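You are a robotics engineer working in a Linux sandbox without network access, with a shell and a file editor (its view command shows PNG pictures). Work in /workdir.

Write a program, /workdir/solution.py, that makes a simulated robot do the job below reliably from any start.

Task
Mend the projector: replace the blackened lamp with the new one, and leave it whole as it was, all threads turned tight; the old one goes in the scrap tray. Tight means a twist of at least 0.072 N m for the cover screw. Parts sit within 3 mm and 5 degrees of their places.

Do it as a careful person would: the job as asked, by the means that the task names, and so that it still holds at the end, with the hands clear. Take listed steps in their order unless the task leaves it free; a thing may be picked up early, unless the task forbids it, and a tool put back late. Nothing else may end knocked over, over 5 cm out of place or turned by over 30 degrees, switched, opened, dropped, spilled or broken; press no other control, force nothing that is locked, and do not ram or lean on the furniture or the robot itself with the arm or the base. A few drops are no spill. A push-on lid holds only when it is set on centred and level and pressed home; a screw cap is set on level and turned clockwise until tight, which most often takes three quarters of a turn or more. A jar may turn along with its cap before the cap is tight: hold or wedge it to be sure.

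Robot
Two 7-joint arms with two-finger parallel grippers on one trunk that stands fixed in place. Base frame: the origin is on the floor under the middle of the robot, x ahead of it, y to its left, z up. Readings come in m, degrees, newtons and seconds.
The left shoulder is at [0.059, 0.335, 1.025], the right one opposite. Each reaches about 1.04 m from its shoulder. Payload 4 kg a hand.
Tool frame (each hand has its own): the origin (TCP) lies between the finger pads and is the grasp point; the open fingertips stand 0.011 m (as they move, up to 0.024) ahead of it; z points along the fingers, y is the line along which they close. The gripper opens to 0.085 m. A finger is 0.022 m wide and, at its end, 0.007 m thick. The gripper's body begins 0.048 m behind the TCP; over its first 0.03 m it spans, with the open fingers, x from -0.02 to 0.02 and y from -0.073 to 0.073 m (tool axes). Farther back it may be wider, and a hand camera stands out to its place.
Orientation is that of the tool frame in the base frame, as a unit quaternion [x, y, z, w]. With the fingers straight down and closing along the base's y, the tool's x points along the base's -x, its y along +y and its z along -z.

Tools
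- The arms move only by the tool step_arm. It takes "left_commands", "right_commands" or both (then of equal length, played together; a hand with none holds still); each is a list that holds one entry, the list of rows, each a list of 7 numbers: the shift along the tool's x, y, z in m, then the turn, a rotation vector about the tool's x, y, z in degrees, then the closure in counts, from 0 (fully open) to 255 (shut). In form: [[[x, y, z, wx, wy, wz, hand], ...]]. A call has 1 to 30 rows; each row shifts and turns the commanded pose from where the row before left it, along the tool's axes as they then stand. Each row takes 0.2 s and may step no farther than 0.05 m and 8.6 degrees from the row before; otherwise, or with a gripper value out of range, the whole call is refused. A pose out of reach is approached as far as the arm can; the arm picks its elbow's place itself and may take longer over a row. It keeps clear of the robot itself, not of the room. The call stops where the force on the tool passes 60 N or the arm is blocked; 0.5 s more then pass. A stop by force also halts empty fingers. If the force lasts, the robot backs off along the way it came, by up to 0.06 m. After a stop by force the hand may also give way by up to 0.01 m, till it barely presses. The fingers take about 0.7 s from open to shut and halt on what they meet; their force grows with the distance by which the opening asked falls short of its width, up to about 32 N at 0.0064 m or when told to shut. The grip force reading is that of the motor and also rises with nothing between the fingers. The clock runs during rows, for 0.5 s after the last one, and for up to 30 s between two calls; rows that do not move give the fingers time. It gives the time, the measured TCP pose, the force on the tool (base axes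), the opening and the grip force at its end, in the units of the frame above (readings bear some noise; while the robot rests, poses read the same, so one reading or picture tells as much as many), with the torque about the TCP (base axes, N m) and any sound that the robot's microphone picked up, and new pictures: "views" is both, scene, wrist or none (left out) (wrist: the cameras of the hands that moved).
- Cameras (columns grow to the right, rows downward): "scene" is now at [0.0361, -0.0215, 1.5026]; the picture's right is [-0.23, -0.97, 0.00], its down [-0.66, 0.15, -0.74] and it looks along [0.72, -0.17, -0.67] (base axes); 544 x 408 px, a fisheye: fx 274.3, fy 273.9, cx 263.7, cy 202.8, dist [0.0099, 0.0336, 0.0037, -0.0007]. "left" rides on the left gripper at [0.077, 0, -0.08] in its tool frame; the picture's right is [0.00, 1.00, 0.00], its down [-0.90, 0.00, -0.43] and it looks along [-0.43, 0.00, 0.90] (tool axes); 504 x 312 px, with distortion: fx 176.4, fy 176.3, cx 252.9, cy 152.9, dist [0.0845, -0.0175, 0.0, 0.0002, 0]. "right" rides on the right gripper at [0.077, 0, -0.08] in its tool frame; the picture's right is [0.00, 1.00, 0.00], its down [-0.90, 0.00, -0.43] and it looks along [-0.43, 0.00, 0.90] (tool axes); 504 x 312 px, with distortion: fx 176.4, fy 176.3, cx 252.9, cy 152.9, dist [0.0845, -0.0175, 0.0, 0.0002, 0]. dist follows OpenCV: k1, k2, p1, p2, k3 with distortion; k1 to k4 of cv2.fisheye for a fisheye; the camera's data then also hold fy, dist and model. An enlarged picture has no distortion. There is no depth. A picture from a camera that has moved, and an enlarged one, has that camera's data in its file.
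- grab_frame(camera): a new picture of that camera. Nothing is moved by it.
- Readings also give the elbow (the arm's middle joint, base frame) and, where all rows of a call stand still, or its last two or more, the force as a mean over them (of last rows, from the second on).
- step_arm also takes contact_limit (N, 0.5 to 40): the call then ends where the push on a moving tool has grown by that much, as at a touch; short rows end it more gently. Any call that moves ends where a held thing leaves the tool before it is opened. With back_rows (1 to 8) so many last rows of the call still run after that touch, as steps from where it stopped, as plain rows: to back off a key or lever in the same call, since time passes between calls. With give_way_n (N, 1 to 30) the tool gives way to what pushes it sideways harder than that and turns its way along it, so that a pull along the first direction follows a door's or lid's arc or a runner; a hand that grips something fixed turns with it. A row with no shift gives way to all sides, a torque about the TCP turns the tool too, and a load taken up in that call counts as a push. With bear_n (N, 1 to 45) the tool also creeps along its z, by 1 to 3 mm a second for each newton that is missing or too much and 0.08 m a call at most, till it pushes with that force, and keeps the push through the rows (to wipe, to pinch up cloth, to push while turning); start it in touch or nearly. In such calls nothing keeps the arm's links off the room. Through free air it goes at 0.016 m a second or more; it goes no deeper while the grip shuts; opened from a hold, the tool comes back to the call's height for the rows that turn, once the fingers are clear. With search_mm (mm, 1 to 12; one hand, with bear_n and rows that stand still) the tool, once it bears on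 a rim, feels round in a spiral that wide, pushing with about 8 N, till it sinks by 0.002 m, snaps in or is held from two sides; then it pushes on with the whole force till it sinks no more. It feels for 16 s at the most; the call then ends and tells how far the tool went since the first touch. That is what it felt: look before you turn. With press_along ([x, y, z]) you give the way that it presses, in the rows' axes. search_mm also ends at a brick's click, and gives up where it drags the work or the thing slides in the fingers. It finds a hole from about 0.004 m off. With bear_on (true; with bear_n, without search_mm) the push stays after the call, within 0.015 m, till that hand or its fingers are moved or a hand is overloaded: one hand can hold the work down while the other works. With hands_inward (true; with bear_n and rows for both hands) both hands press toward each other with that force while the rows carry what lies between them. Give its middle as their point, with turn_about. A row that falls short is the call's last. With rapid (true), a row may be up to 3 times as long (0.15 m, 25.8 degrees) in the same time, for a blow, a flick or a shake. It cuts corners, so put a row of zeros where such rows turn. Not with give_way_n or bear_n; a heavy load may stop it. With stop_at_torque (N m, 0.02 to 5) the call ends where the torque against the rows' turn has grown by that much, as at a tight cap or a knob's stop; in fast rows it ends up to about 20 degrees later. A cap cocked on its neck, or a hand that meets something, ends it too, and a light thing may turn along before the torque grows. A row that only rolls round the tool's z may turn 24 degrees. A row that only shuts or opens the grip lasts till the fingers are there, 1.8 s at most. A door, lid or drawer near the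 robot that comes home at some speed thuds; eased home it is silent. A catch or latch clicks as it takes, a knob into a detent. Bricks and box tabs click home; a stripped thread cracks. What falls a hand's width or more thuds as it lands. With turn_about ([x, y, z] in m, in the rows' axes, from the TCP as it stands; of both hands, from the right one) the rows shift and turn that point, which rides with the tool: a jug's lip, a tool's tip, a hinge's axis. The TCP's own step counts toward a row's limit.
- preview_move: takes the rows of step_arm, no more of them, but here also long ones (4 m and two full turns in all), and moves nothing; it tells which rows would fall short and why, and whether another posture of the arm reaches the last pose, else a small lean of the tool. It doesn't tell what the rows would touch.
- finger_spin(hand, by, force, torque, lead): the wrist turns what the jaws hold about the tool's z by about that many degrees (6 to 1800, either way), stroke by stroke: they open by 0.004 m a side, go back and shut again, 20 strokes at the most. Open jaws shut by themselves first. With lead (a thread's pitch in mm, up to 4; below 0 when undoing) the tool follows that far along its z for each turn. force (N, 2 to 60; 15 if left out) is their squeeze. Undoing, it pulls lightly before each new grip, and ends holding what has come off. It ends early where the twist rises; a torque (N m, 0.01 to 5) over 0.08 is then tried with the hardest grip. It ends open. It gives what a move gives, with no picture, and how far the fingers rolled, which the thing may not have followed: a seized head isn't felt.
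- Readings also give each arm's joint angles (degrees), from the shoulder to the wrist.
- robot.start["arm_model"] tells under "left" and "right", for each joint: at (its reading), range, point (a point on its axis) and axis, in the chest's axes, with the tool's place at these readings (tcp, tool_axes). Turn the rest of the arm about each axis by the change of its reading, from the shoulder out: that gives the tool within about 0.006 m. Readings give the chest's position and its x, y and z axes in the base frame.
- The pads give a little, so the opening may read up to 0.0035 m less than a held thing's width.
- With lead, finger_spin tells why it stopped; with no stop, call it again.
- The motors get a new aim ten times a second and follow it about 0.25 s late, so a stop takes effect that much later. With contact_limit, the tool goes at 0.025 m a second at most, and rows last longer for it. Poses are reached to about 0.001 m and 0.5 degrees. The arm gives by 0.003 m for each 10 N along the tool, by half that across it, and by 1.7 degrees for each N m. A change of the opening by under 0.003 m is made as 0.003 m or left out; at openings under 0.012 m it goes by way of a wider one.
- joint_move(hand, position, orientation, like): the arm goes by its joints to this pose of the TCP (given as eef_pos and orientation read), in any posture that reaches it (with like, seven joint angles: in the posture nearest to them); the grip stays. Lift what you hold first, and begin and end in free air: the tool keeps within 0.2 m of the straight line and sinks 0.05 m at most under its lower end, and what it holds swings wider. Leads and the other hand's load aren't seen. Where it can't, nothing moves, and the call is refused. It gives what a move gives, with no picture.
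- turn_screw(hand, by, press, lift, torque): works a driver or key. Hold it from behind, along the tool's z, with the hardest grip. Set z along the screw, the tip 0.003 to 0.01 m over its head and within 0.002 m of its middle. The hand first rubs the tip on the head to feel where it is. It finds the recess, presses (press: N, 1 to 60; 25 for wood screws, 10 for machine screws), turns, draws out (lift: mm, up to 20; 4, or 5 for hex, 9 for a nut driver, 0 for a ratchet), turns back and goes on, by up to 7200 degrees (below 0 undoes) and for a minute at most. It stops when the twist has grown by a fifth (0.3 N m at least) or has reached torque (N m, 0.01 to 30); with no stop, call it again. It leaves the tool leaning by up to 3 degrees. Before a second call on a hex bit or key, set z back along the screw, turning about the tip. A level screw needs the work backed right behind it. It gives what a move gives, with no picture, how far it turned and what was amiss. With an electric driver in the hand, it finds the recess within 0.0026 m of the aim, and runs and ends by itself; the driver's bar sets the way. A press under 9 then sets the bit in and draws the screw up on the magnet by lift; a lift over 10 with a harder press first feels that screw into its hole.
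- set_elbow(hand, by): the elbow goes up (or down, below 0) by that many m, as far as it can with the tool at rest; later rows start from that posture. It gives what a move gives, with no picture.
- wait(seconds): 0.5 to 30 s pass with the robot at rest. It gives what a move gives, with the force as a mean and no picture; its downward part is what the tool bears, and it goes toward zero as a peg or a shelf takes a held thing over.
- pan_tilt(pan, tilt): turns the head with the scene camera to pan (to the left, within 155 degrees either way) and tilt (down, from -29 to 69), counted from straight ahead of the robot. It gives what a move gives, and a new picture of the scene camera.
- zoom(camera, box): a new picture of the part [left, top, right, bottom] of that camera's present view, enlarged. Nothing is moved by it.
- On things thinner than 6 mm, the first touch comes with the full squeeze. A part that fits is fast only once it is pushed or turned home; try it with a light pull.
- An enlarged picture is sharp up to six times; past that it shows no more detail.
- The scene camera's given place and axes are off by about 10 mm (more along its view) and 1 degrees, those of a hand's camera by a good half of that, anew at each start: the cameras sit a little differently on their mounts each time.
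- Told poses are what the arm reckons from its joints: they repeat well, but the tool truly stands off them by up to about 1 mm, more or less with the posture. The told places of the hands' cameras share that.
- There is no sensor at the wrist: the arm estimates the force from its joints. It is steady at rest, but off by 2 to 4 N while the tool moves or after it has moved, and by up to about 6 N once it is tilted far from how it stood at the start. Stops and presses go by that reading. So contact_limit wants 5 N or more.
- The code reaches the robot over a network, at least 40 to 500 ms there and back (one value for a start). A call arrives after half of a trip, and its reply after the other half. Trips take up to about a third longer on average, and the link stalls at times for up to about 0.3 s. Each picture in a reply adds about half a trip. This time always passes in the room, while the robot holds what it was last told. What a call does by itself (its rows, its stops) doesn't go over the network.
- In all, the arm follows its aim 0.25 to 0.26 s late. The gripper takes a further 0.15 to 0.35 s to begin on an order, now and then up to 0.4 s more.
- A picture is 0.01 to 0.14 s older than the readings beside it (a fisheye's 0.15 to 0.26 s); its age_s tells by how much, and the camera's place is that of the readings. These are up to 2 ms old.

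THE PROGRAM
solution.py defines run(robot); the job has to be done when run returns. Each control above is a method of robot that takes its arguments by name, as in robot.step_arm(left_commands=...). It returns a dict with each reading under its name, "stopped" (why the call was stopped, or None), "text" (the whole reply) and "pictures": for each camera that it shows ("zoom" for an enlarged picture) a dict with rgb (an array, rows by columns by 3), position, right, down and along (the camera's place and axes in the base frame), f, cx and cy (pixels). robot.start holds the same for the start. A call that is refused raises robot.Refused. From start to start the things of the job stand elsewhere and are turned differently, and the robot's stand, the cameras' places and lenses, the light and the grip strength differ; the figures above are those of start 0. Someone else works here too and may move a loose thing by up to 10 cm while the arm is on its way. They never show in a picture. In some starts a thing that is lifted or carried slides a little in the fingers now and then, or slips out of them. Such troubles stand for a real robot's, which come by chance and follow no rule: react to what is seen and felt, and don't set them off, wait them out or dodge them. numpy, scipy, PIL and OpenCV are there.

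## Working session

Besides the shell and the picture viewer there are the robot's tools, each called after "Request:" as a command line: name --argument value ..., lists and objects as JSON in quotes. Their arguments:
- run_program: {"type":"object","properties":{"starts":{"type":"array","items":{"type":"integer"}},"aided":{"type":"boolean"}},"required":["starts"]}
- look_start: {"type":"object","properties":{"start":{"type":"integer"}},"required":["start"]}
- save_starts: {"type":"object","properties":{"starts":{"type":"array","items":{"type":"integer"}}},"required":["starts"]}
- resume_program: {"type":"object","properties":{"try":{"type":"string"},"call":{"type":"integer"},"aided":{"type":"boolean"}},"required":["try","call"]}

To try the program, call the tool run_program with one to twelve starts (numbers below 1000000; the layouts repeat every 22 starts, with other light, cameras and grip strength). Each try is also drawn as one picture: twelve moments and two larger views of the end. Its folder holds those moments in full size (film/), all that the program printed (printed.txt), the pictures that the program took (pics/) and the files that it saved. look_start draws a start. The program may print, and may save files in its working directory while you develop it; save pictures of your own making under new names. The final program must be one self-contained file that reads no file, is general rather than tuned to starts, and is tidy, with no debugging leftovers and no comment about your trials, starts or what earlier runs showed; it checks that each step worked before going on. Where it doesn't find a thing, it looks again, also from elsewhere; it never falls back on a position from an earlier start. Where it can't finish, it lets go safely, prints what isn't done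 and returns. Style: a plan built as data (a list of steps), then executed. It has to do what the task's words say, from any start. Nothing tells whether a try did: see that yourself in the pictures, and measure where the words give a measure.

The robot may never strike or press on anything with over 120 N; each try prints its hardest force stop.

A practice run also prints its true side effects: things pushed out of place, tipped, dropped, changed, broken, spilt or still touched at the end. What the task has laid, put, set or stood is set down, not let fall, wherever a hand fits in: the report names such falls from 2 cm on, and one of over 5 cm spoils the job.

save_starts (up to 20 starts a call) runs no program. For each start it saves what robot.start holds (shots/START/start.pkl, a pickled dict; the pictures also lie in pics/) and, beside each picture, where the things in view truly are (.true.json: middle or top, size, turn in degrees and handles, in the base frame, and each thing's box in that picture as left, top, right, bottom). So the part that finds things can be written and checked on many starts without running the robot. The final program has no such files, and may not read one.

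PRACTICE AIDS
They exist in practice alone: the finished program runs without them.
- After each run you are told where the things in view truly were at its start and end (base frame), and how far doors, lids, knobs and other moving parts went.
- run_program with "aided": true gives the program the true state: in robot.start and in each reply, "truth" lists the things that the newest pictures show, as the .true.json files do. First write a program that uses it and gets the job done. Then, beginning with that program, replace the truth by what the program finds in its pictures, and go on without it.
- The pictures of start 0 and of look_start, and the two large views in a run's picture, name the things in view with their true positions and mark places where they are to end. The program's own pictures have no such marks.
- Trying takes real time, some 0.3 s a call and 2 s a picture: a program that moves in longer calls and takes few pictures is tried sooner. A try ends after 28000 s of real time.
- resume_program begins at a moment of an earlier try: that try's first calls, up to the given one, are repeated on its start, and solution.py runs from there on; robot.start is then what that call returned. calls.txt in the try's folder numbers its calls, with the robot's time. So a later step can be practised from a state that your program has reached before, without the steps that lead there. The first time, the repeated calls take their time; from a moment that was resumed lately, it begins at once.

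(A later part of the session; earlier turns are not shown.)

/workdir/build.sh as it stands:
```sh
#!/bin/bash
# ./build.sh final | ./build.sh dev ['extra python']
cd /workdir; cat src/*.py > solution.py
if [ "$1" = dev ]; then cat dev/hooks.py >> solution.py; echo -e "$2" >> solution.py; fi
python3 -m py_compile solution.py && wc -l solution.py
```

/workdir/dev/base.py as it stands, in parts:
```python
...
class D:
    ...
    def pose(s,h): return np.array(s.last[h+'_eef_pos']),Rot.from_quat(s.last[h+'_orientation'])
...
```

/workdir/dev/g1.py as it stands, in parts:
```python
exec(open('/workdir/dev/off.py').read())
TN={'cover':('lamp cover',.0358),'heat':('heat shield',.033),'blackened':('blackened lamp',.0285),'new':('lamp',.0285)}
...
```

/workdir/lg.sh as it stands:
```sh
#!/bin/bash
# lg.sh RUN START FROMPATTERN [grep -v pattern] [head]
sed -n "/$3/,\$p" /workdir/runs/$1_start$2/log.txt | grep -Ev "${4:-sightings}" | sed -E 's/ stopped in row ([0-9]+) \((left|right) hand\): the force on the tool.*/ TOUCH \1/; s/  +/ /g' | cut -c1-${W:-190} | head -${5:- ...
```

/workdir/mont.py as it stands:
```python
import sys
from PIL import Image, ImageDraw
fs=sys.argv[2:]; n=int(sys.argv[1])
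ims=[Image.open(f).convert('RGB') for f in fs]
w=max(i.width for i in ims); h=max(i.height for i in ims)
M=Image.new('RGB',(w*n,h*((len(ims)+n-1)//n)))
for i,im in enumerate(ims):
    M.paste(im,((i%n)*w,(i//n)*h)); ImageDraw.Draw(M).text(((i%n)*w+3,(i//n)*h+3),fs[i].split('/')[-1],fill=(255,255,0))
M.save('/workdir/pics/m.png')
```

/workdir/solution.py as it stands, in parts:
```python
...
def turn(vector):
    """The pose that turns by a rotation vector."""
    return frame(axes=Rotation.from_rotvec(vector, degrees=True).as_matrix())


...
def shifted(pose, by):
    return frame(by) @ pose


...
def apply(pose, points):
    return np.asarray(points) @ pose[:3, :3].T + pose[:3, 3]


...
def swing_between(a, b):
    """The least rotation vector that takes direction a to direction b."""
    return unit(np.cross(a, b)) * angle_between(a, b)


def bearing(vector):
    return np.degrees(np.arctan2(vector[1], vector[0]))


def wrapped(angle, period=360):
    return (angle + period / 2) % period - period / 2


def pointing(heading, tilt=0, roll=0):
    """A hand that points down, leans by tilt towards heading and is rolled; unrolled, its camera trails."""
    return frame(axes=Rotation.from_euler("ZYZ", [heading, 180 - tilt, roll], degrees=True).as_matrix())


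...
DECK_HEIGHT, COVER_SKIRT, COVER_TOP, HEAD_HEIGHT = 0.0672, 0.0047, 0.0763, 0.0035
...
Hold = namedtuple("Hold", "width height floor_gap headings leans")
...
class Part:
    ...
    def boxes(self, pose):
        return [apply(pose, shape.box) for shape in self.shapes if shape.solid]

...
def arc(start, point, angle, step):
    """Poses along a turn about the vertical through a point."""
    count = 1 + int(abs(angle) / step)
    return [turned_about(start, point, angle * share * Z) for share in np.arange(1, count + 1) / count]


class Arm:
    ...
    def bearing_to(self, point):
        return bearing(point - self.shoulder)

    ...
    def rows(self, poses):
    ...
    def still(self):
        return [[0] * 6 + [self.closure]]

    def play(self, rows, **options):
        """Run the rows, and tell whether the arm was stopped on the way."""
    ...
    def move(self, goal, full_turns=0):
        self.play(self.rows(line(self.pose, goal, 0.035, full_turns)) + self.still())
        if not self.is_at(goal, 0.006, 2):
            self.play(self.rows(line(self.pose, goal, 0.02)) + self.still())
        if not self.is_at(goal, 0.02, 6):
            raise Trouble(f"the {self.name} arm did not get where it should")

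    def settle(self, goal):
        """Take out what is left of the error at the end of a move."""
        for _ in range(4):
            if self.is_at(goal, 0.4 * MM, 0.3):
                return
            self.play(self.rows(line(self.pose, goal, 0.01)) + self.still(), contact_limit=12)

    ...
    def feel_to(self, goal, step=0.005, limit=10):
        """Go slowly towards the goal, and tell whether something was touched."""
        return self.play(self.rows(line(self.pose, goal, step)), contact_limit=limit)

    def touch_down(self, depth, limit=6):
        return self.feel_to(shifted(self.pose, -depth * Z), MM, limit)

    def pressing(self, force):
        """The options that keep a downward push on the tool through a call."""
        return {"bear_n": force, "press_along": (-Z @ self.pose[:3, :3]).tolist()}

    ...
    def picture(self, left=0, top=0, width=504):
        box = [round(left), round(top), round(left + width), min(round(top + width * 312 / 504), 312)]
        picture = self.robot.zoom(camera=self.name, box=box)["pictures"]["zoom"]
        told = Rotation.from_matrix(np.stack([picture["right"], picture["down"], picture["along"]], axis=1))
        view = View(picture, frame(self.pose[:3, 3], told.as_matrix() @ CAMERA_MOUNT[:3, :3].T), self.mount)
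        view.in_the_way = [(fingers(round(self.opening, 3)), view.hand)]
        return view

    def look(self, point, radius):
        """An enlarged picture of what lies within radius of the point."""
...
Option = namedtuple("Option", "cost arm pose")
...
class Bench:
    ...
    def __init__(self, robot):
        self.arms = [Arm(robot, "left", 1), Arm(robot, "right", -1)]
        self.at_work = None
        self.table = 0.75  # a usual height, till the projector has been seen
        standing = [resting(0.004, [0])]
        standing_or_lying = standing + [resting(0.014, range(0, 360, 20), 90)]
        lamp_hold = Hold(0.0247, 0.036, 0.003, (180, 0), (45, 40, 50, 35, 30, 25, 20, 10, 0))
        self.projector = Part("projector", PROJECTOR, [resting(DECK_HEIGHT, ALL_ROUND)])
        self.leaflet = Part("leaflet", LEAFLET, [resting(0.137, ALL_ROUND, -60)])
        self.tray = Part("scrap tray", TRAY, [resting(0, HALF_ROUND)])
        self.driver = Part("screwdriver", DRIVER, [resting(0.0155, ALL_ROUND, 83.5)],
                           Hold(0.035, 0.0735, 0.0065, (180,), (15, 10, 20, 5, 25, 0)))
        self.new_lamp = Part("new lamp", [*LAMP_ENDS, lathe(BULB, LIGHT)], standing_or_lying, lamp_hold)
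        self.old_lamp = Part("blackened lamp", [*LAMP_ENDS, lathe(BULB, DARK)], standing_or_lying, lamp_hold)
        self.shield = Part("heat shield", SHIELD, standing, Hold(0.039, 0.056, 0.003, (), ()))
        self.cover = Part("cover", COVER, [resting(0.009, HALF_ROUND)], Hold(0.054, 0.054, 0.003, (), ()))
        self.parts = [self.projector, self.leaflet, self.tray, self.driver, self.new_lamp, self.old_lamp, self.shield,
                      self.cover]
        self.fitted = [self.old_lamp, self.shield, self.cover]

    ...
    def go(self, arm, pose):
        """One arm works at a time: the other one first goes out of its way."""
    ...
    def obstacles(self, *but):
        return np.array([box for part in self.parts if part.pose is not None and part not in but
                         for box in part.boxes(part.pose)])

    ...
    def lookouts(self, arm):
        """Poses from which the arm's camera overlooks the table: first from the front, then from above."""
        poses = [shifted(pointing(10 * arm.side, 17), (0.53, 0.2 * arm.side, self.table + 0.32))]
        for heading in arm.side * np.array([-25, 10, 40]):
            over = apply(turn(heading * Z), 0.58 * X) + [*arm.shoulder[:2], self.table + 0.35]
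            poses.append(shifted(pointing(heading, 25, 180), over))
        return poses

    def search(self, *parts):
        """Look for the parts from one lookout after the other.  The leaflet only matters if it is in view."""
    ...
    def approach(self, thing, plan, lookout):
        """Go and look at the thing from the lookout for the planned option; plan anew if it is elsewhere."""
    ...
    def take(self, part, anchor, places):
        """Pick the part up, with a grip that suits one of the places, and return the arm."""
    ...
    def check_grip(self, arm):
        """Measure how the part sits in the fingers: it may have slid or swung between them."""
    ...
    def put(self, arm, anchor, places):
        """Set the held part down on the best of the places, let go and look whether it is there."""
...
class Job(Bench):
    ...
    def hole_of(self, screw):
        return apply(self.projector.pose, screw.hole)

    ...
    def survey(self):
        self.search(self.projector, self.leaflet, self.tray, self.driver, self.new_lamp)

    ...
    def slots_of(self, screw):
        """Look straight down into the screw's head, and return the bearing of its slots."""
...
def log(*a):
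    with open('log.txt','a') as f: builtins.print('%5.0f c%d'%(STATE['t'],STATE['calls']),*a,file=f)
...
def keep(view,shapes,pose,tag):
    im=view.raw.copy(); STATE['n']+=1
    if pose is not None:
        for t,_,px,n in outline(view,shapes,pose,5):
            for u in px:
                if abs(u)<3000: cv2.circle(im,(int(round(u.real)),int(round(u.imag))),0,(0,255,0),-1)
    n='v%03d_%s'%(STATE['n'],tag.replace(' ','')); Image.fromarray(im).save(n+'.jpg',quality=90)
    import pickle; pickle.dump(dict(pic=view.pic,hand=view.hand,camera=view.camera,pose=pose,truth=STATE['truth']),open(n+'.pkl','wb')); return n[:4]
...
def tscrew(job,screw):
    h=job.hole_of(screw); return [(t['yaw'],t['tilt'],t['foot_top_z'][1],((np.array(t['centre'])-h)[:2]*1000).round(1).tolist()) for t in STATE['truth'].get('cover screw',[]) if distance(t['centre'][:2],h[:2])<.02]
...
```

```bash
cd /workdir && cat runs/036_start0/log.txt | cut -c1-200
```

```text
    0 c0 STEP 0 set up the hand cameras real 0
    2 c4   mount left [ 1.6 -3.3  2.1] [-0.05  0.23  0.2 ] 0.99
    6 c8   mount right [-2.3  3.4  0.6] [-0.    0.64 -0.64] 0.98
    6 c8 The projector is mended.
   17 c11 RANGE 0.49 68 [-45, 39, 5, 110, -74, 77, -32] [(-15, 'row 10: joint 4 at its end (1 is at the '), (-120, 'all')]
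   19 c12 RANGE 0.49 58 [-40, 33, 8, 108, -69, 71, -41] [(90, 'all'), (-120, 'all')]
   21 c13 RANGE 0.49 53 [-37, 30, 9, 107, -65, 68, -47] [(90, 'all'), (-120, 'all')]
   22 c14 RANGE 0.49 48 [-33, 29, 10, 106, -61, 66, -52] [(90, 'all'), (-120, 'all')]
   24 c15 RANGE 0.49 40 [-27, 26, 13, 103, -54, 62, -62] [(55, 'row 24: joint 6, 7 at its end (1 is at t'), (-120, 'all')]
   28 c18 RANGE 0.53 68 [-42, 41, 4, 103, -76, 77, -37] [(90, 'all'), (-115, 'row 12: joint 6 at its end (1 is at the ')]
   30 c19 RANGE 0.53 58 [-37, 36, 8, 102, -70, 71, -46] [(90, 'all'), (-120, 'all')]
   32 c20 RANGE 0.53 53 [-34, 34, 9, 100, -66, 69, -51] [(90, 'all'), (-120, 'all')]
   33 c21 RANGE 0.53 48 [-31, 32, 11, 99, -62, 66, -56] [(90, 'all'), (-120, 'all')]
   35 c22 RANGE 0.53 40 [-25, 30, 14, 96, -54, 64, -66] [(50, 'row 23: joint 7 at its end (1 is at the '), (-120, 'all')]
   40 c25 RANGE 0.62 68 [-29, 48, -1, 86, -75, 73, -48] [(90, 'all'), (-100, 'row 9: joint 6 at its end (1 is at the s')]
   42 c26 RANGE 0.62 58 [-24, 44, 3, 84, -67, 70, -58] [(90, 'all'), (-105, 'row 10: joint 6 at its end (1 is at the ')]
   43 c27 RANGE 0.62 53 [-21, 42, 5, 83, -64, 68, -62] [(90, 'all'), (-105, 'row 10: joint 6 at its end (1 is at the ')]
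   45 c28 RANGE 0.62 48 [-18, 41, 8, 81, -60, 68, -67] [(90, 'all'), (-105, 'row 10: joint 6 at its end (1 is at the ')]
   47 c29 RANGE 0.62 40 [-12, 40, 12, 77, -52, 67, -76] [(40, 'row 21: joint 7 at its end (1 is at the '), (-110, 'row 11: joint 6 at its end (1 is at the ')]
   52 c32 RANGE 0.78 68 [-8, 68, -4, 41, -67, 75, -76] [(70, 'row 27: joint 4 at its end (1 is at the '), (-70, 'row 3: joint 4 at its end (1 is at the s')]
   54 c33 RANGE 0.78 58 [-4, 65, 1, 38, -61, 75, -84] [(70, 'row 27: joint 4 at its end (1 is at the '), (-70, 'row 3: joint 4 at its end (1 is at the s')]
   55 c34 RANGE 0.78 53 [-3, 64, 4, 35, -58, 76, -89] [(30, 'row 19: joint 7 at its end (1 is at the '), (-70, 'row 3: joint 4 at its end (1 is at the s')]
   57 c35 RANGE 0.78 48 [0, 64, 7, 31, -54, 79, -93] [(30, 'row 19: joint 7 at its end (1 is at the '), (-70, 'row 3: joint 4 at its end (1 is at the s')]
   58 c36 RANGE 0.78 40 [2, 67, 11, 20, -49, 84, -102] [(25, 'row 18: joint 7 at its end (1 is at the '), (-65, 'row 2: joint 4 at its end (1 is at the s')]
   58 c36 END real 40
```

```bash
cd /workdir && python3 - <<'E'
import sys; sys.path.insert(0,'/workdir/dev'); from ed import *
sub(B,"Hold(0.035, 0.0735, 0.0065, (180,), (15, 10, 20, 5, 25, 0)))","Hold(0.035, 0.0735, 0.0065, (180,), (25, 20, 30, 15, 10, 5, 0)))")
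sub(B,"""        return np.array([box for part in self.parts if part.pose is not None and part not in but
                         for box in part.boxes(part.pose)])""","""        return np.reshape([box for part in self.parts if part.pose is not None and part not in but
                           for box in part.boxes(part.pose)], (-1, 8, 3))""")
sub(J,"        self.search(self.projector, self.leaflet, self.tray, self.driver, self.new_lamp)","        self.search(self.projector)\n        self.search(self.leaflet, self.tray, self.driver, self.new_lamp)")
E
cat > dev/x2.py <<'E'
KEEP=lambda i:i<3
def EXPERIMENT(self):
    for s in self.screws: s.slots=self.slots_of(s)
    arm=self.take(self.driver,None,[self.driver.pose])
    for screw,way in ((self.screws[0],1),(self.screws[1],1),(self.screws[0],-1),(self.screws[1],-1)):
        def stood(lift, heading):
            hand = pointing(heading, 58)
            hand = turn(swing_between(hand[:3, :3] @ arm.grip[:3, 2], Z)) @ hand
            return shifted(hand, self.hole_of(screw) + (HEAD_HEIGHT + lift) * Z - apply(hand, arm.grip[:3, 3]))
        def entry(): return arm.bearing_to(self.hole_of(screw)) - 60 * arm.side
        def short_of_cover(option):
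            middle = apply(self.projector.pose, COVER_TOP * Z) + apply(turn(entry() * Z), (-0.08, 0, 0.045))
            return shifted(option.pose, middle - self.hole_of(screw))
        self.approach(self.projector, lambda: Option(0, arm, stood(0.03, entry())), short_of_cover)
        ty=tscrew(self,screw)[0][0]
        arm.move(stood(0.02, entry()))
        hole=self.hole_of(screw); mid=entry()+20*arm.side
        al=mid+wrapped(ty-mid,90); start=al-way*42
        arm.play(arm.rows(arc(arm.pose, hole, start - entry(), 6)))
        self.check_grip(arm)
        arm.move(stood(0.008, start)); arm.settle(stood(0.004, start)); arm.touch_down(0.01, 5)
        tip = apply(arm.pose, arm.grip[:3, 3]); out=[]
        for k in range(17):
            arm.play(arm.still()*2+(arm.rows(arc(arm.pose, tip, way * 5, 2.6)) if k else []), **arm.pressing(6))
            arm.look(hole,0.03); t=tscrew(self,screw); p=apply(arm.pose, arm.grip[:3, 3])-hole
            log('SW way',way,'rel %.0f'%wrapped(bearing(arm.pose[:3,2])-al),'tip',(p*1000).round(1),'screw',t and wrapped(t[0][0]-ty),'w',arm.opening)
            if k in(0,8): keep(STATE['view'],[],None,'sweep')
        arm.play(arm.rows(arc(arm.pose, tip, -way * 5, 2.5)))
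        arm.feel_to(shifted(arm.pose, 0.012 * Z), 0.002, 30)
        arm.move(shifted(arm.pose, 0.02 * Z))
        arm.play(arm.rows(arc(arm.pose, hole, wrapped(entry() - bearing(arm.pose[:3, 2])), 6)))
    self.put(arm,None,[self.driver.origin])
E
./build.sh dev; cat dev/x2.py >> solution.py
```

```text
1472 solution.py
```

Request:
run_program --starts '[3,10,22]' --aided true

```text
start 3: the program crashed; ended at 116 s after 84 calls; force stops 0; side effects: pj driver is still touched; picture: runs/037_start3/film.png
truly, at the start (base frame, m): projector middle [0.655, 0.04, 0.81], turned -117.0 degrees; lamp middle [0.842, -0.182, 0.776], turned -92.0 degrees; lamp cover middle [0.628, -0.013, 0.843], turned -117.0 degrees; scrap tray top [0.715, 0.288, 0.744], turned -92.0 degrees
truly, at the end (base frame, m): projector middle [0.655, 0.04, 0.81], turned -117.0 degrees; lamp middle [0.842, -0.182, 0.776], turned -92.0 degrees; lamp cover middle [0.628, -0.013, 0.843], turned -117.0 degrees; cover screw middle [0.625, -0.052, 0.882], turned -117.0 degrees; cover screw middle [0.631, 0.026, 0.882], turned -117.0 degrees; scrap tray top [0.715, 0.288, 0.744], turned -92.0 degrees; stubby screwdriver middle [0.424, 0.105, 1.156], turned -14.0 degrees; scrap tray middle [0.715, 0.288, 0.752], turned -92.0 degrees
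The projector is mended.
Traceback (most recent call last):
  File "solution.py", line 1468, in run
    if EXPERIMENT: EXPERIMENT(STATE['job'])
                   ~~~~~~~~~~^^^^^^^^^^^^^^
  File "solution.py", line 1486, in EXPERIMENT
    self.approach(self.projector, lambda: Option(0, arm, stood(0.03, entry())), short_of_cover)
    ~~~~~~~~~~~~~^^^^^^^^^^^^^^^^^^^^^^^^^^^^^^^^^^^^^^^^^^^^^^^^^^^^^^^^^^^^^^^^^^^^^^^^^^^^^^
  File "solution.py", line 901, in approach
    raise Trouble(f"the {thing.name} is not where it was seen")
<run_path>.Trouble: the projector is not where it was seen

start 10: the program crashed; ended at 176 s after 164 calls; force stops 0; side effects: none; picture: runs/037_start10/film.png
truly, at the start (base frame, m): projector middle [0.523, 0.428, 0.81], turned -45.0 degrees; lamp middle [0.841, 0.478, 0.752], turned 145.0 degrees; lamp cover middle [0.565, 0.386, 0.843], turned -45.0 degrees; cover screw middle [0.601, 0.371, 0.882], turned -45.0 degrees; cover screw middle [0.529, 0.401, 0.882], turned -45.0 degrees; scrap tray top [0.48, 0.657, 0.744], turned -41.0 degrees; scrap tray middle [0.48, 0.657, 0.752], turned -41.0 degrees
truly, at the end (base frame, m): projector middle [0.532, 0.431, 0.81], turned -40.0 degrees; lamp middle [0.841, 0.478, 0.752], turned 145.0 degrees; lamp cover middle [0.578, 0.393, 0.843], turned -40.0 degrees; cover screw middle [0.615, 0.381, 0.882], turned 0.0 degrees; cover screw middle [0.541, 0.404, 0.882], turned -60.0 degrees; scrap tray top [0.48, 0.657, 0.744], turned -41.0 degrees; stubby screwdriver middle [0.62, 0.377, 0.924], turned 129.0 degrees; scrap tray middle [0.48, 0.657, 0.752], turned -41.0 degrees; projector board middle [0.807, 0.282, 0.75], turned -36.0 degrees; projector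 leaflet middle [0.77, 0.749, 0.873], turned -48.0 degrees
The projector is mended.
Traceback (most recent call last):
  File "solution.py", line 1468, in run
    if EXPERIMENT: EXPERIMENT(STATE['job'])
                   ~~~~~~~~~~^^^^^^^^^^^^^^
  File "solution.py", line 1496, in EXPERIMENT
    arm.play(arm.still()*2+(arm.rows(arc(arm.pose, tip, way * 5, 2.6)) if k else []), **arm.pressing(6))
    ~~~~~~~~^^^^^^^^^^^^^^^^^^^^^^^^^^^^^^^^^^^^^^^^^^^^^^^^^^^^^^^^^^^^^^^^^^^^^^^^^^^^^^^^^^^^^^^^^^^^
  File "solution.py", line 578, in play
    raise Trouble(f"the {lost.name} slipped out of the fingers")
<run_path>.Trouble: the screwdriver slipped out of the fingers

start 22: the program ran to its end; ended at 315 s after 284 calls; force stops 0; side effects: none; picture: runs/037_start22/film.png
truly, at the start (base frame, m): projector middle [0.638, 0.055, 0.81], turned -82.0 degrees; lamp middle [0.787, -0.163, 0.776], turned 168.0 degrees; lamp cover middle [0.646, -0.004, 0.843], turned -82.0 degrees; scrap tray top [0.707, 0.282, 0.744], turned -72.0 degrees; stubby screwdriver middle [0.673, -0.19, 0.764], turned -84.0 degrees; projector board middle [0.674, -0.251, 0.75], turned -84.0 degrees
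truly, at the end (base frame, m): projector middle [0.638, 0.055, 0.81], turned -82.0 degrees; lamp middle [0.788, -0.164, 0.776], turned 168.0 degrees; lamp cover middle [0.646, -0.004, 0.843], turned -82.0 degrees; scrap tray top [0.707, 0.282, 0.744], turned -72.0 degrees; stubby screwdriver middle [0.674, -0.19, 0.764], turned -84.0 degrees; projector board middle [0.675, -0.251, 0.75], turned -84.0 degrees; projector leaflet middle [0.964, -0.014, 0.873], turned -83.0 degrees; scrap tray middle [0.707, 0.282, 0.752], turned -72.0 degrees
The projector is mended.
```

```bash
cd /workdir && for s in 22 10; do echo == $s; grep -E "SW | grip |grasp|taken" runs/037_start$s/log.txt | sed -E 's/  +/ /g' | cut -c1-150; done; W=170 ./lg.sh 037 3 'taken' sightings 20
```

```text
== 22
 57 c53 grasp screwdriver cost 1.2 right [ 0.6687 -0.1611 0.7779] tilt 15 posture [ 0.655 62.479 68.343 -113.742]
 67 c63 grasp screwdriver cost 1.2 right [ 0.6687 -0.1611 0.7779] tilt 15 posture [ 0.655 62.479 68.343 -113.742]
 92 c77 taken screwdriver w 0.0356 g 38.4 j [35.9, 59.7, 37.8, 51.3, -17.5, 78.4, -94.4]
 101 c83 grip screwdriver v035 sc 0.87 moved [ 0.2 -0.1 -0.3] turn [0. 0.7 0.3] w 0.0356 new err [0.2 1.2 0.3] yaw 55.6/-116.0 tilt 0.6/84
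 111 c91 SW way 1 rel -42 tip [-0.1 0.1 1.8] screw 0.0 w 0.0356
 112 c93 SW way 1 rel -37 tip [0.2 0.2 1.9] screw 0.0 w 0.0356
 114 c95 SW way 1 rel -32 tip [-0.1 0.1 2. ] screw 0.0 w 0.0356
 116 c97 SW way 1 rel -27 tip [0.2 0. 1.8] screw 0.0 w 0.0356
 118 c99 SW way 1 rel -22 tip [0.2 0.2 2. ] screw 0.0 w 0.0356
 119 c101 SW way 1 rel -17 tip [0. 0.2 1.5] screw 0.0 w 0.0356
 121 c103 SW way 1 rel -12 tip [0.1 0.5 1. ] screw -1.0 w 0.0356
 123 c105 SW way 1 rel -7 tip [0.3 0.1 0.8] screw 0.0 w 0.0356
 124 c107 SW way 1 rel -2 tip [0.3 0.2 0.9] screw 5.0 w 0.0356
 126 c109 SW way 1 rel 3 tip [0.3 0.1 0.9] screw 10.0 w 0.0356
 128 c111 SW way 1 rel 8 tip [0.3 0. 1.1] screw 15.0 w 0.0356
 130 c113 SW way 1 rel 13 tip [ 0.5 -0.4 0.9] screw 19.0 w 0.0356
 132 c115 SW way 1 rel 17 tip [ 0.6 -0.9 0.8] screw 23.0 w 0.0356
 133 c117 SW way 1 rel 17 tip [ 0.6 -0.8 0.8] screw 23.0 w 0.0356
 135 c119 SW way 1 rel 17 tip [ 0.6 -0.7 0.8] screw 24.0 w 0.0356
 136 c121 SW way 1 rel 17 tip [ 0.5 -0.9 1. ] screw 24.0 w 0.0356
 138 c123 SW way 1 rel 17 tip [ 0.5 -0.7 1. ] screw 24.0 w 0.0356
 150 c132 grip screwdriver v039 sc 0.83 moved [-0.3 -0.1 0.2] turn [-0.2 -0.4 -0.3] w 0.0356 new err [ 0.6 1.3 -0.1] yaw 56.1/-115.0 tilt 0.9/84
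 157 c138 SW way 1 rel -42 tip [-0. -0.6 2.5] screw 0.0 w 0.0356
 159 c140 SW way 1 rel -37 tip [ 0.6 -0.3 2.3] screw 0.0 w 0.0356
 160 c142 SW way 1 rel -32 tip [ 0.4 -0.3 2.4] screw 0.0 w 0.0356
 162 c144 SW way 1 rel -27 tip [ 0.5 -0.2 2.3] screw 0.0 w 0.0356
 164 c146 SW way 1 rel -22 tip [0.5 0.1 2.6] screw 0.0 w 0.0356
 166 c148 SW way 1 rel -17 tip [0.5 0.3 2.1] screw 0.0 w 0.0356
 167 c150 SW way 1 rel -12 tip [0.5 0.7 1.3] screw -1.0 w 0.0356
 169 c152 SW way 1 rel -7 tip [0.1 0.7 1.4] screw -1.0 w 0.0356
 171 c154 SW way 1 rel -2 tip [-0.1 0.8 1.3] screw 4.0 w 0.0356
 173 c156 SW way 1 rel 3 tip [-0.2 0.8 1.5] screw 9.0 w 0.0356
 174 c158 SW way 1 rel 8 tip [-0. 0.6 1.5] screw 14.0 w 0.0356
 176 c160 SW way 1 rel 13 tip [-0.6 0.8 1.4] screw 19.0 w 0.0356
 178 c162 SW way 1 rel 18 tip [-0.5 0.5 1.2] screw 24.0 w 0.0356
 179 c164 SW way 1 rel 23 tip [-0.8 0.4 1.6] screw 29.0 w 0.0356
 181 c166 SW way 1 rel 24 tip [-0.6 0.1 1.5] screw 30.0 w 0.0356
 182 c168 SW way 1 rel 24 tip [-0.6 0.2 1.5] screw 30.0 w 0.0356
 184 c170 SW way 1 rel 24 tip [-0.8 0.3 1.6] screw 30.0 w 0.0356
 195 c179 grip screwdriver v043 sc 0.88 moved [ 1.5 0.5 -4.2] turn [-0.1 3.1 0.4] w 0.0356 new err [-0.4 0.8 -0.2] yaw 72.8/-105.0 tilt 2.9/81
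 205 c187 SW way -1 rel 42 tip [0. 0.3 1.8] screw 0.0 w 0.0356
 207 c189 SW way -1 rel 37 tip [-0. 0.7 1.8] screw 0.0 w 0.0356
 209 c191 SW way -1 rel 32 tip [0.5 0.9 2. ] screw 0.0 w 0.0356
 211 c193 SW way -1 rel 27 tip [0.8 1. 1.9] screw 0.0 w 0.0356
 212 c195 SW way -1 rel 22 tip [1. 1.2 2.1] screw 0.0 w 0.0356
 214 c197 SW way -1 rel 17 tip [0.8 0.9 1.9] screw 0.0 w 0.0356
 216 c199 SW way -1 rel 12 tip [1. 0.9 2.2] screw 0.0 w 0.0356
 218 c201 SW way -1 rel 7 tip [1.3 0.9 2. ] screw 0.0 w 0.0356
 219 c203 SW way -1 rel 2 tip [1.2 0.8 1.8] screw 0.0 w 0.0356
 221 c205 SW way -1 rel -3 tip [1.6 0.5 0.9] screw 3.0 w 0.0356
 223 c207 SW way -1 rel -8 tip [1.3 0.6 1. ] screw -1.0 w 0.0356
 224 c209 SW way -1 rel -14 tip [1.3 0.3 0.9] screw -5.0 w 0.0356
 226 c211 SW way -1 rel -19 tip [1.4 0. 1.1] screw -9.0 w 0.0356
 228 c213 SW way -1 rel -23 tip [ 1.5 -0.1 1.1] screw -12.0 w 0.0356
 230 c215 SW way -1 rel -29 tip [1.5 0.2 1. ] screw -15.0 w 0.0356
 231 c217 SW way -1 rel -33 tip [1.4 0.1 1.1] screw -20.0 w 0.0356
 233 c219 SW way -1 rel -38 tip [ 1.2 -0.1 1.1] screw -25.0 w 0.0356
 247 c228 grip screwdriver v047 sc 0.88 moved [ 0.1 0.2 -0.7] turn [-0.1 0.7 0.1] w 0.0356 new err [0.5 0.8 0.2] yaw 76.2/-104.0 tilt 0.9/83
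 253 c233 SW way -1 rel 41 tip [0.8 0.3 2.8] screw 0.0 w 0.0356
 255 c235 SW way -1 rel 37 tip [1. 1.3 2.2] screw 0.0 w 0.0356
 256 c237 SW way -1 rel 32 tip [1.3 1.2 2.2] screw 0.0 w 0.0356
 258 c239 SW way -1 rel 27 tip [1.7 1.1 2.2] screw 0.0 w 0.0356
 260 c241 SW way -1 rel 22 tip [1.8 0.9 2.2] screw 0.0 w 0.0356
 262 c243 SW way -1 rel 17 tip [2.2 0.8 2.1] screw 0.0 w 0.0356
 263 c245 SW way -1 rel 12 tip [2.3 0.6 2.2] screw 0.0 w 0.0356
 265 c247 SW way -1 rel 7 tip [2.6 0.4 2.1] screw 0.0 w 0.0356
 267 c249 SW way -1 rel 2 tip [2.8 0.4 2.1] screw 1.0 w 0.0356
 269 c251 SW way -1 rel -3 tip [ 2.7 -0.4 1.4] screw 2.0 w 0.0351
 270 c253 SW way -1 rel -8 tip [ 2.9 -0.4 1.2] screw -2.0 w 0.0351
 272 c255 SW way -1 rel -13 tip [ 2.8 -0.8 1.1] screw -6.0 w 0.0351
 274 c257 SW way -1 rel -18 tip [ 2.9 -1.1 1.2] screw -11.0 w 0.0351
 276 c259 SW way -1 rel -24 tip [ 3. -1.2 1.4] screw -15.0 w 0.0351
 277 c261 SW way -1 rel -28 tip [ 3. -1.2 1.1] screw -17.0 w 0.0351
 279 c263 SW way -1 rel -34 tip [ 3. -1.6 1.6] screw -22.0 w 0.0351
 281 c265 SW way -1 rel -38 tip [ 3. -1.7 1.4] screw -26.0 w 0.0351
 294 c272 grip screwdriver v050 sc 0.86 moved [ 1.1 0.2 -3.3] turn [-0.2 2.4 -0. ] w 0.0351 new err [ 0. 0.4 -0.9] yaw 95.3/-84.0 tilt 86.2/4
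== 10
 43 c49 grasp screwdriver cost 1.1 left [0.7348 0.3408 0.7783] tilt 20 posture [ 0.597 55.679 39.527 -59.423]
 58 c58 grasp screwdriver cost 0.9 left [0.7348 0.3408 0.7783] tilt 20 posture [ 0.597 55.679 39.527 -59.423]
 80 c72 taken screwdriver w 0.0357 g 31.6 j [-7.5, 49.2, -0.8, 68.7, -17.7, 49.1, 53.8]
 92 c78 grip screwdriver v034 sc 0.88 moved [0.4 0.2 0.1] turn [-0.1 -0.4 0.7] w 0.0357 new err [ 0.5 -2.3 0.1] yaw -87.2/98.0 tilt 0.4/83
 101 c86 SW way 1 rel -42 tip [-0.9 0.3 2.4] screw 0.0 w 0.0357
 103 c88 SW way 1 rel -38 tip [-0.5 0.3 2.4] screw 0.0 w 0.0357
 104 c90 SW way 1 rel -32 tip [-0.5 -0.2 2.2] screw 0.0 w 0.0357
 106 c92 SW way 1 rel -28 tip [-0.5 -0.1 2.4] screw 0.0 w 0.0357
 108 c94 SW way 1 rel -23 tip [-0.1 -0.3 2.3] screw 0.0 w 0.0357
 109 c96 SW way 1 rel -18 tip [ 0.2 -0.2 2.1] screw -1.0 w 0.0357
 111 c98 SW way 1 rel -12 tip [ 0.6 -0.6 1.1] screw -2.0 w 0.0357
 113 c100 SW way 1 rel -7 tip [ 0.6 -0.4 1.2] screw -1.0 w 0.0357
 114 c102 SW way 1 rel -2 tip [ 1.1 -0.6 1.2] screw 3.0 w 0.0357
 116 c104 SW way 1 rel 3 tip [ 0.9 -0.4 1. ] screw 8.0 w 0.0357
 118 c106 SW way 1 rel 8 tip [ 1.1 -0.2 1.1] screw 13.0 w 0.0357
 120 c108 SW way 1 rel 12 tip [ 1.3 -0.3 1. ] screw 18.0 w 0.0357
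 121 c110 SW way 1 rel 17 tip [ 1.6 -0.3 1. ] screw 23.0 w 0.0357
 123 c112 SW way 1 rel 22 tip [2. 0.1 1.1] screw 28.0 w 0.0357
 125 c114 SW way 1 rel 28 tip [ 2.2 -0.1 0.9] screw 33.0 w 0.0357
 126 c116 SW way 1 rel 33 tip [2.2 0.5 0.8] screw 38.0 w 0.0357
 128 c118 SW way 1 rel 38 tip [2.3 0.5 0.9] screw 43.0 w 0.0357
 141 c127 grip screwdriver v038 sc 0.90 moved [ 1.4 -0.3 -3. ] turn [-0. 2.8 -0.3] w 0.0357 new err [-0.3 -1.9 0.4] yaw -87.3/99.0 tilt 3.0/81
 150 c135 SW way 1 rel -42 tip [0.1 0.3 2.5] screw 0.0 w 0.0357
 152 c137 SW way 1 rel -37 tip [0.1 0.3 2.4] screw 0.0 w 0.0357
 154 c139 SW way 1 rel -32 tip [0.1 0.3 2.8] screw 0.0 w 0.0357
 155 c141 SW way 1 rel -27 tip [0.2 0. 2.7] screw 0.0 w 0.0357
 157 c143 SW way 1 rel -22 tip [ 0. -0.1 2.6] screw 0.0 w 0.0357
 159 c145 SW way 1 rel -17 tip [ 0.1 -0.1 2.4] screw 0.0 w 0.0357
 160 c147 SW way 1 rel -12 tip [ 0.4 -0.4 1.4] screw -2.0 w 0.0357
 162 c149 SW way 1 rel -7 tip [ 0.3 -0.1 1.6] screw -1.0 w 0.0357
 164 c151 SW way 1 rel -2 tip [ 0.2 -0.4 1.4] screw 2.0 w 0.0357
 166 c153 SW way 1 rel 3 tip [ 0.6 -0.3 1.5] screw 7.0 w 0.0357
 167 c155 SW way 1 rel 8 tip [ 0.2 -0.6 1.5] screw 12.0 w 0.0353
 169 c157 SW way 1 rel 13 tip [ 0.6 -0.6 1.5] screw 17.0 w 0.0353
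 171 c159 SW way 1 rel 18 tip [ 0.6 -0.3 1.4] screw 22.0 w 0.0353
 173 c161 SW way 1 rel 23 tip [ 1. -0.4 1.4] screw 27.0 w 0.0353
 174 c163 SW way 1 rel 28 tip [ 0.8 -0.2 1.5] screw 32.0 w 0.0353
 69 c63 taken screwdriver w 0.0355 g 44.9 j [19.3, 63.6, 24.7, 35.6, -22.1, 83.5, -98.1]
 74 c66 examine right projector v024 score 0.24 [ 0.6265 -0.0091 0.8077] d 0.24 err [1.9 2.1 0.5] yaw -120.7/-117.0 tilt 0.0/0
 80 c69 examine right projector v026 score 0.98 [ 0.6265 -0.0126 0.8069] d 0.52 err [-1.2 0.2 -0.3] yaw -117.3/-117.0 tilt 0.0/0
 86 c71 examine right projector v027 score 0.22 [ 0.6296 -0.0112 0.8078] d 0.24 err [-0.1 2.6 0.6] yaw -115.2/-117.0 tilt 0.0/0
 92 c74 examine right projector v029 score 0.98 [ 0.6266 -0.0128 0.807 ] d 0.52 err [-1.2 0. -0.2] yaw -117.3/-117.0 tilt 0.0/0
 98 c76 examine right projector v030 score 0.28 [ 0.6297 -0.0105 0.8075] d 0.24 err [-0.4 3.6 0.3] yaw -114.7/-117.0 tilt 0.0/0
 104 c79 examine right projector v032 score 0.97 [ 0.6265 -0.0128 0.8069] d 0.52 err [-1.2 0.1 -0.3] yaw -117.3/-117.0 tilt 0.0/0
 110 c81 examine right projector v033 score 0.29 [ 0.6293 -0.0101 0.8071] d 0.24 err [ 0.3 3.4 -0.1] yaw -115.9/-117.0 tilt 0.0/0
 116 c84 examine right projector v035 score 0.98 [ 0.6265 -0.0126 0.807 ] d 0.52 err [-1.2 0.3 -0.2] yaw -117.3/-117.0 tilt 0.0/0
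 116 c84 Traceback (most recent call last):
 File "solution.py", line 1468, in run
 if EXPERIMENT: EXPERIMENT(STATE['job'])
 ~~~~~~~~~~^^^^^^^^^^^^^^
 File "solution.py", line 1486, in EXPERIMENT
 self.approach(self.projector, lambda: Option(0, arm, stood(0.03, entry())), short_of_cover)
 ~~~~~~~~~~~~~^^^^^^^^^^^^^^^^^^^^^^^^^^^^^^^^^^^^^^^^^^^^^^^^^^^^^^^^^^^^^^^^^^^^^^^^^^^^^^
 File "solution.py", line 901, in approach
 raise Trouble(f"the {thing.name} is not where it was seen")
<run_path>.Trouble: the projector is not where it was seen
```

```bash
cd /workdir && W=170 ./lg.sh 037 10 'c127' 'sightings|SW' 24 | sed -E 's/\{[^}]*\}//'; grep -E "c1(09|11|13|15|17) " runs/037_start22/log.txt | grep -v SW| cut -c1-220; grep "grasp" runs/037_start3/log.txt; python3 mont.py 2 runs/037_start3/v024*.jpg runs/037_start10/v036*.jpg runs/037_start10/v035*.jpg runs/037_start10/film/*11*
```

```text
 141 c127 grip screwdriver v038 sc 0.90 moved [ 1.4 -0.3 -3. ] turn [-0. 2.8 -0.3] w 0.0357 new err [-0.3 -1.9 0.4] yaw -87.3/99.0 tilt 3.0/81
 149 c133 left 11  [0.529, 0.4153, 0.9657] F [-0.6, -2.7, -3.6] T 0.11 w 0.0357 g 31.1 j [-41, 53, -4, 75, -46, 99, -43] TOUCH 10
 150 c134 left 2  [0.5287, 0.4157, 0.9656] F [-1.6, -1.9, 9.0] T 0.09 w 0.0357 g 30.9 j [-41, 53, -4, 74, -46, 99, -42] 
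 152 c136 left 4  [0.5277, 0.4151, 0.9656] F [-1.7, -0.4, 6.2] T 0.22 w 0.0357 g 31.4 j [-42, 50, -4, 80, -49, 95, -42] 
 154 c138 left 4  [0.5262, 0.4149, 0.9659] F [-1.0, -1.1, 5.1] T 0.09 w 0.0357 g 31.6 j [-44, 48, -3, 85, -52, 91, -41] 
 155 c140 left 4  [0.5249, 0.4142, 0.9658] F [-2.5, -1.2, 4.6] T 0.26 w 0.0357 g 31.1 j [-45, 46, -3, 90, -54, 87, -40] 
 157 c142 left 4  [0.5232, 0.4136, 0.9657] F [-1.4, -0.1, 4.4] T 0.1 w 0.0357 g 31.6 j [-46, 44, -2, 96, -58, 84, -38] 
 159 c144 left 4  [0.5226, 0.4131, 0.9655] F [-1.9, -1.7, 6.2] T 0.26 w 0.0357 g 31.3 j [-47, 42, -2, 101, -61, 80, -37] 
 160 c146 left 4  [0.5215, 0.4124, 0.9645] F [-2.6, -0.3, 2.8] T 0.3 w 0.0357 g 31.0 j [-48, 40, -2, 106, -65, 77, -35] 
 162 c148 left 4  [0.5202, 0.4114, 0.9647] F [-2.7, -0.5, 6.3] T 0.24 w 0.0357 g 31.7 j [-48, 37, -2, 111, -69, 73, -32] 
 164 c150 left 4  [0.5192, 0.4107, 0.9645] F [-2.2, -1.4, 3.7] T 0.26 w 0.0357 g 31.4 j [-49, 36, -2, 116, -74, 70, -30] 
 166 c152 left 4  [0.5185, 0.4095, 0.9646] F [-2.6, -1.7, 6.7] T 0.15 w 0.0357 g 31.0 j [-49, 34, -2, 121, -79, 67, -27] 
 167 c154 left 4  [0.5172, 0.408, 0.9646] F [-3.5, -0.5, 7.1] T 0.07 w 0.0353 g 30.9 j [-49, 32, -2, 126, -86, 65, -24] 
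 169 c156 left 4  [0.5166, 0.4071, 0.9645] F [-2.7, -0.6, 4.8] T 0.04 w 0.0353 g 30.9 j [-48, 31, -2, 131, -93, 63, -20] 
 171 c158 left 4  [0.5161, 0.4059, 0.9645] F [-3.1, -1.3, 4.9] T 0.04 w 0.0353 g 30.6 j [-47, 29, -2, 135, -101, 61, -16] 
 173 c160 left 4  [0.5159, 0.405, 0.9644] F [-2.1, -0.5, 4.2] T -0.01 w 0.0353 g 30.9 j [-45, 28, -2, 140, -109, 61, -12] 
 174 c162 left 4  [0.5151, 0.4036, 0.9645] F [-1.1, -0.6, 4.5] T -0.02 w 0.0353 g 30.7 j [-42, 27, -2, 144, -119, 61, -8] 
 176 c164 left 4  [0.5138, 0.4349, 0.9496] F [-2.0, -1.4, -1.5] T 0.11 w 0.0168 g 0.0 j [-46, 35, -2, 146, -124, 69, -8] stopped in row 4 (left hand): the ar
 176 c164 Traceback (most recent call last):
 File "solution.py", line 1468, in run
 if EXPERIMENT: EXPERIMENT(STATE['job'])
 ~~~~~~~~~~^^^^^^^^^^^^^^
 File "solution.py", line 1496, in EXPERIMENT
 arm.play(arm.still()*2+(arm.rows(arc(arm.pose, tip, way * 5, 2.6)) if k else []), **arm.pressing(6))
   35 c39   grasp screwdriver cost 3.4 right [ 0.7292 -0.1779  0.7774] tilt 0 posture [   0.691   67.756   71.965 -106.095]
   45 c49   grasp screwdriver cost 3.4 right [ 0.7292 -0.1779  0.7774] tilt 0 posture [   0.691   67.756   71.965 -106.095]
```

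View /workdir/pics/m.png

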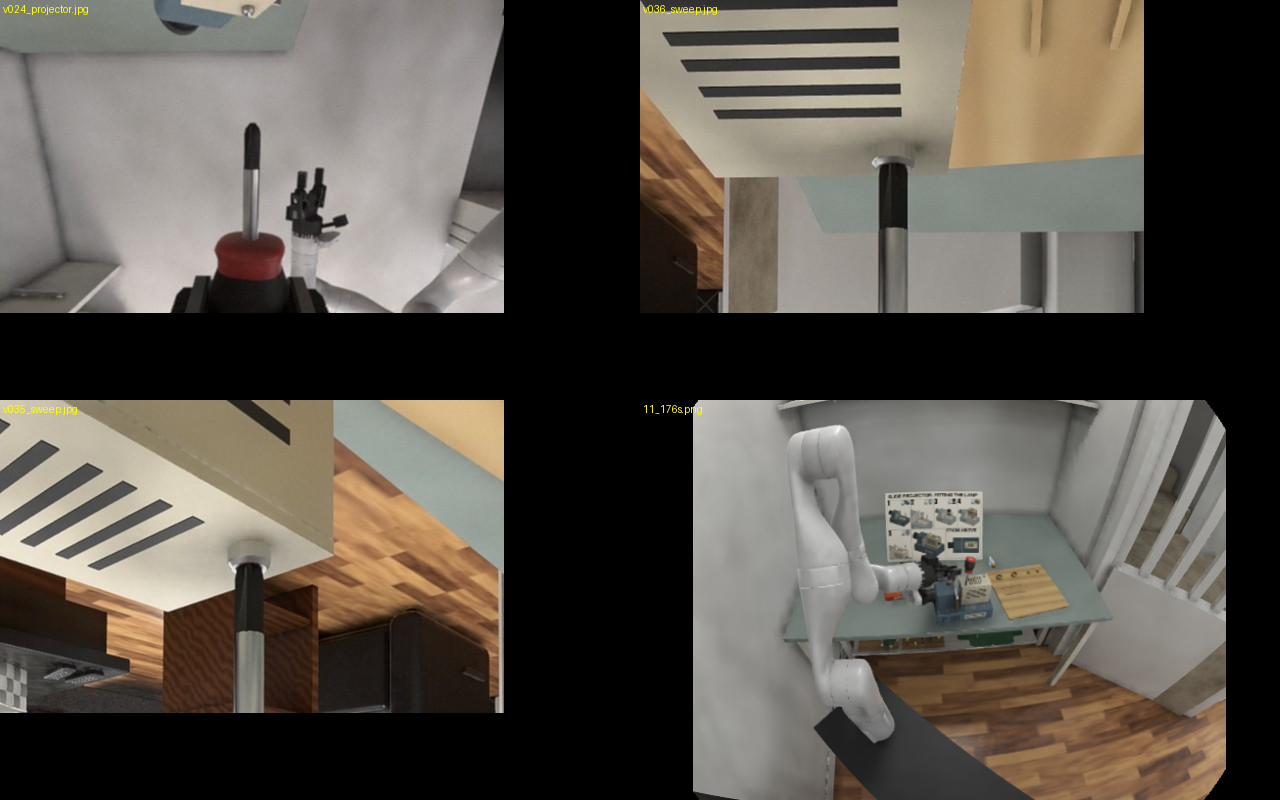

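```bash
cd /workdir && grep -E " c(90|100|108|110|112|114|116|164|166|168|186|218) " runs/037_start22/log.txt | grep -v SW| sed -E 's/\{[^}]*\}//' | cut -c1-250
```

```text
  111 c90     right 2  [0.6569, -0.0501, 0.9652] F [-3.4, 2.3, 4.2] T -0.38 w 0.0356 g 39.0 j [9, 40, 5, 109, -115, 55, -31]  
  119 c100     right 4  [0.6629, -0.0525, 0.9649] F [-2.8, 1.2, 5.4] T -0.25 w 0.0356 g 39.1 j [2, 51, 6, 82, -83, 74, -49]  
  126 c108     right 4  [0.6683, -0.0528, 0.9642] F [-2.6, 3.0, 6.9] T -0.2 w 0.0356 g 38.8 j [1, 64, 5, 51, -70, 94, -61]  
  128 c110     right 4  [0.6696, -0.0527, 0.9644] F [-2.1, 2.8, 3.5] T -0.1 w 0.0356 g 38.6 j [1, 69, 5, 40, -69, 99, -65]  
  130 c112     right 4  [0.671, -0.0525, 0.9642] F [-4.8, 1.1, 5.3] T -0.42 w 0.0356 g 38.9 j [1, 75, 4, 26, -68, 106, -71]  
  132 c114     right 4  [0.6716, -0.0527, 0.9642] F [0.0, 1.8, 6.4] T 0.11 w 0.0356 g 39.1 j [1, 84, 2, 4, -70, 113, -82]  right hand out of reach, approached as far as the arm can: row 4 (row 4: joint 4 at its end (1 is at the shoulder); short by 0.
  133 c116     right 4  [0.6716, -0.0526, 0.9642] F [1.0, 1.7, 5.4] T 0.12 w 0.0356 g 39.5 j [1, 85, 2, 4, -70, 113, -82]  right hand out of reach, approached as far as the arm can: row 3 (row 3: joint 4 at its end (1 is at the shoulder); short by 0.
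  205 c186     right 2  [0.6613, -0.0515, 0.9643] F [-2.7, 3.7, 5.2] T -0.36 w 0.0356 g 38.9 j [0, 48, 0, 92, -91, 66, -41]  
  233 c218     right 4  [0.6531, -0.0364, 0.9636] F [2.8, 1.2, 3.5] T 0.18 w 0.0356 g 39.0 j [89, 69, 75, 108, -176, 5, -74]  
```

```bash
cd /workdir && cat > dev/x3.py <<'E'
KEEP=lambda i:i<1
def EXPERIMENT(job):
    out=[]
    for arm in job.arms:
        for k,pose in enumerate(job.lookouts(arm)):
            job.go(arm,pose)
            vs=[arm.picture(left, top, 300) for top, left in product((0, 126), (0, 204))] + [arm.picture()]
            out.append(dict(arm=arm.name,k=k,views=[dict(pic={a:v.pic[a] for a in('rgb','f','cx','cy')},hand=v.hand,camera=v.camera) for v in vs],truth=STATE['truth']))
    pickle.dump(out,open('tour.pkl','wb'))
E
./build.sh dev; cat dev/x3.py >> solution.py; df -h /workdir | tail -1; du -sh runs
```

```text
1472 solution.py
/dev/vda        252G  3.1G   79G   4% /
1.7G	runs
```

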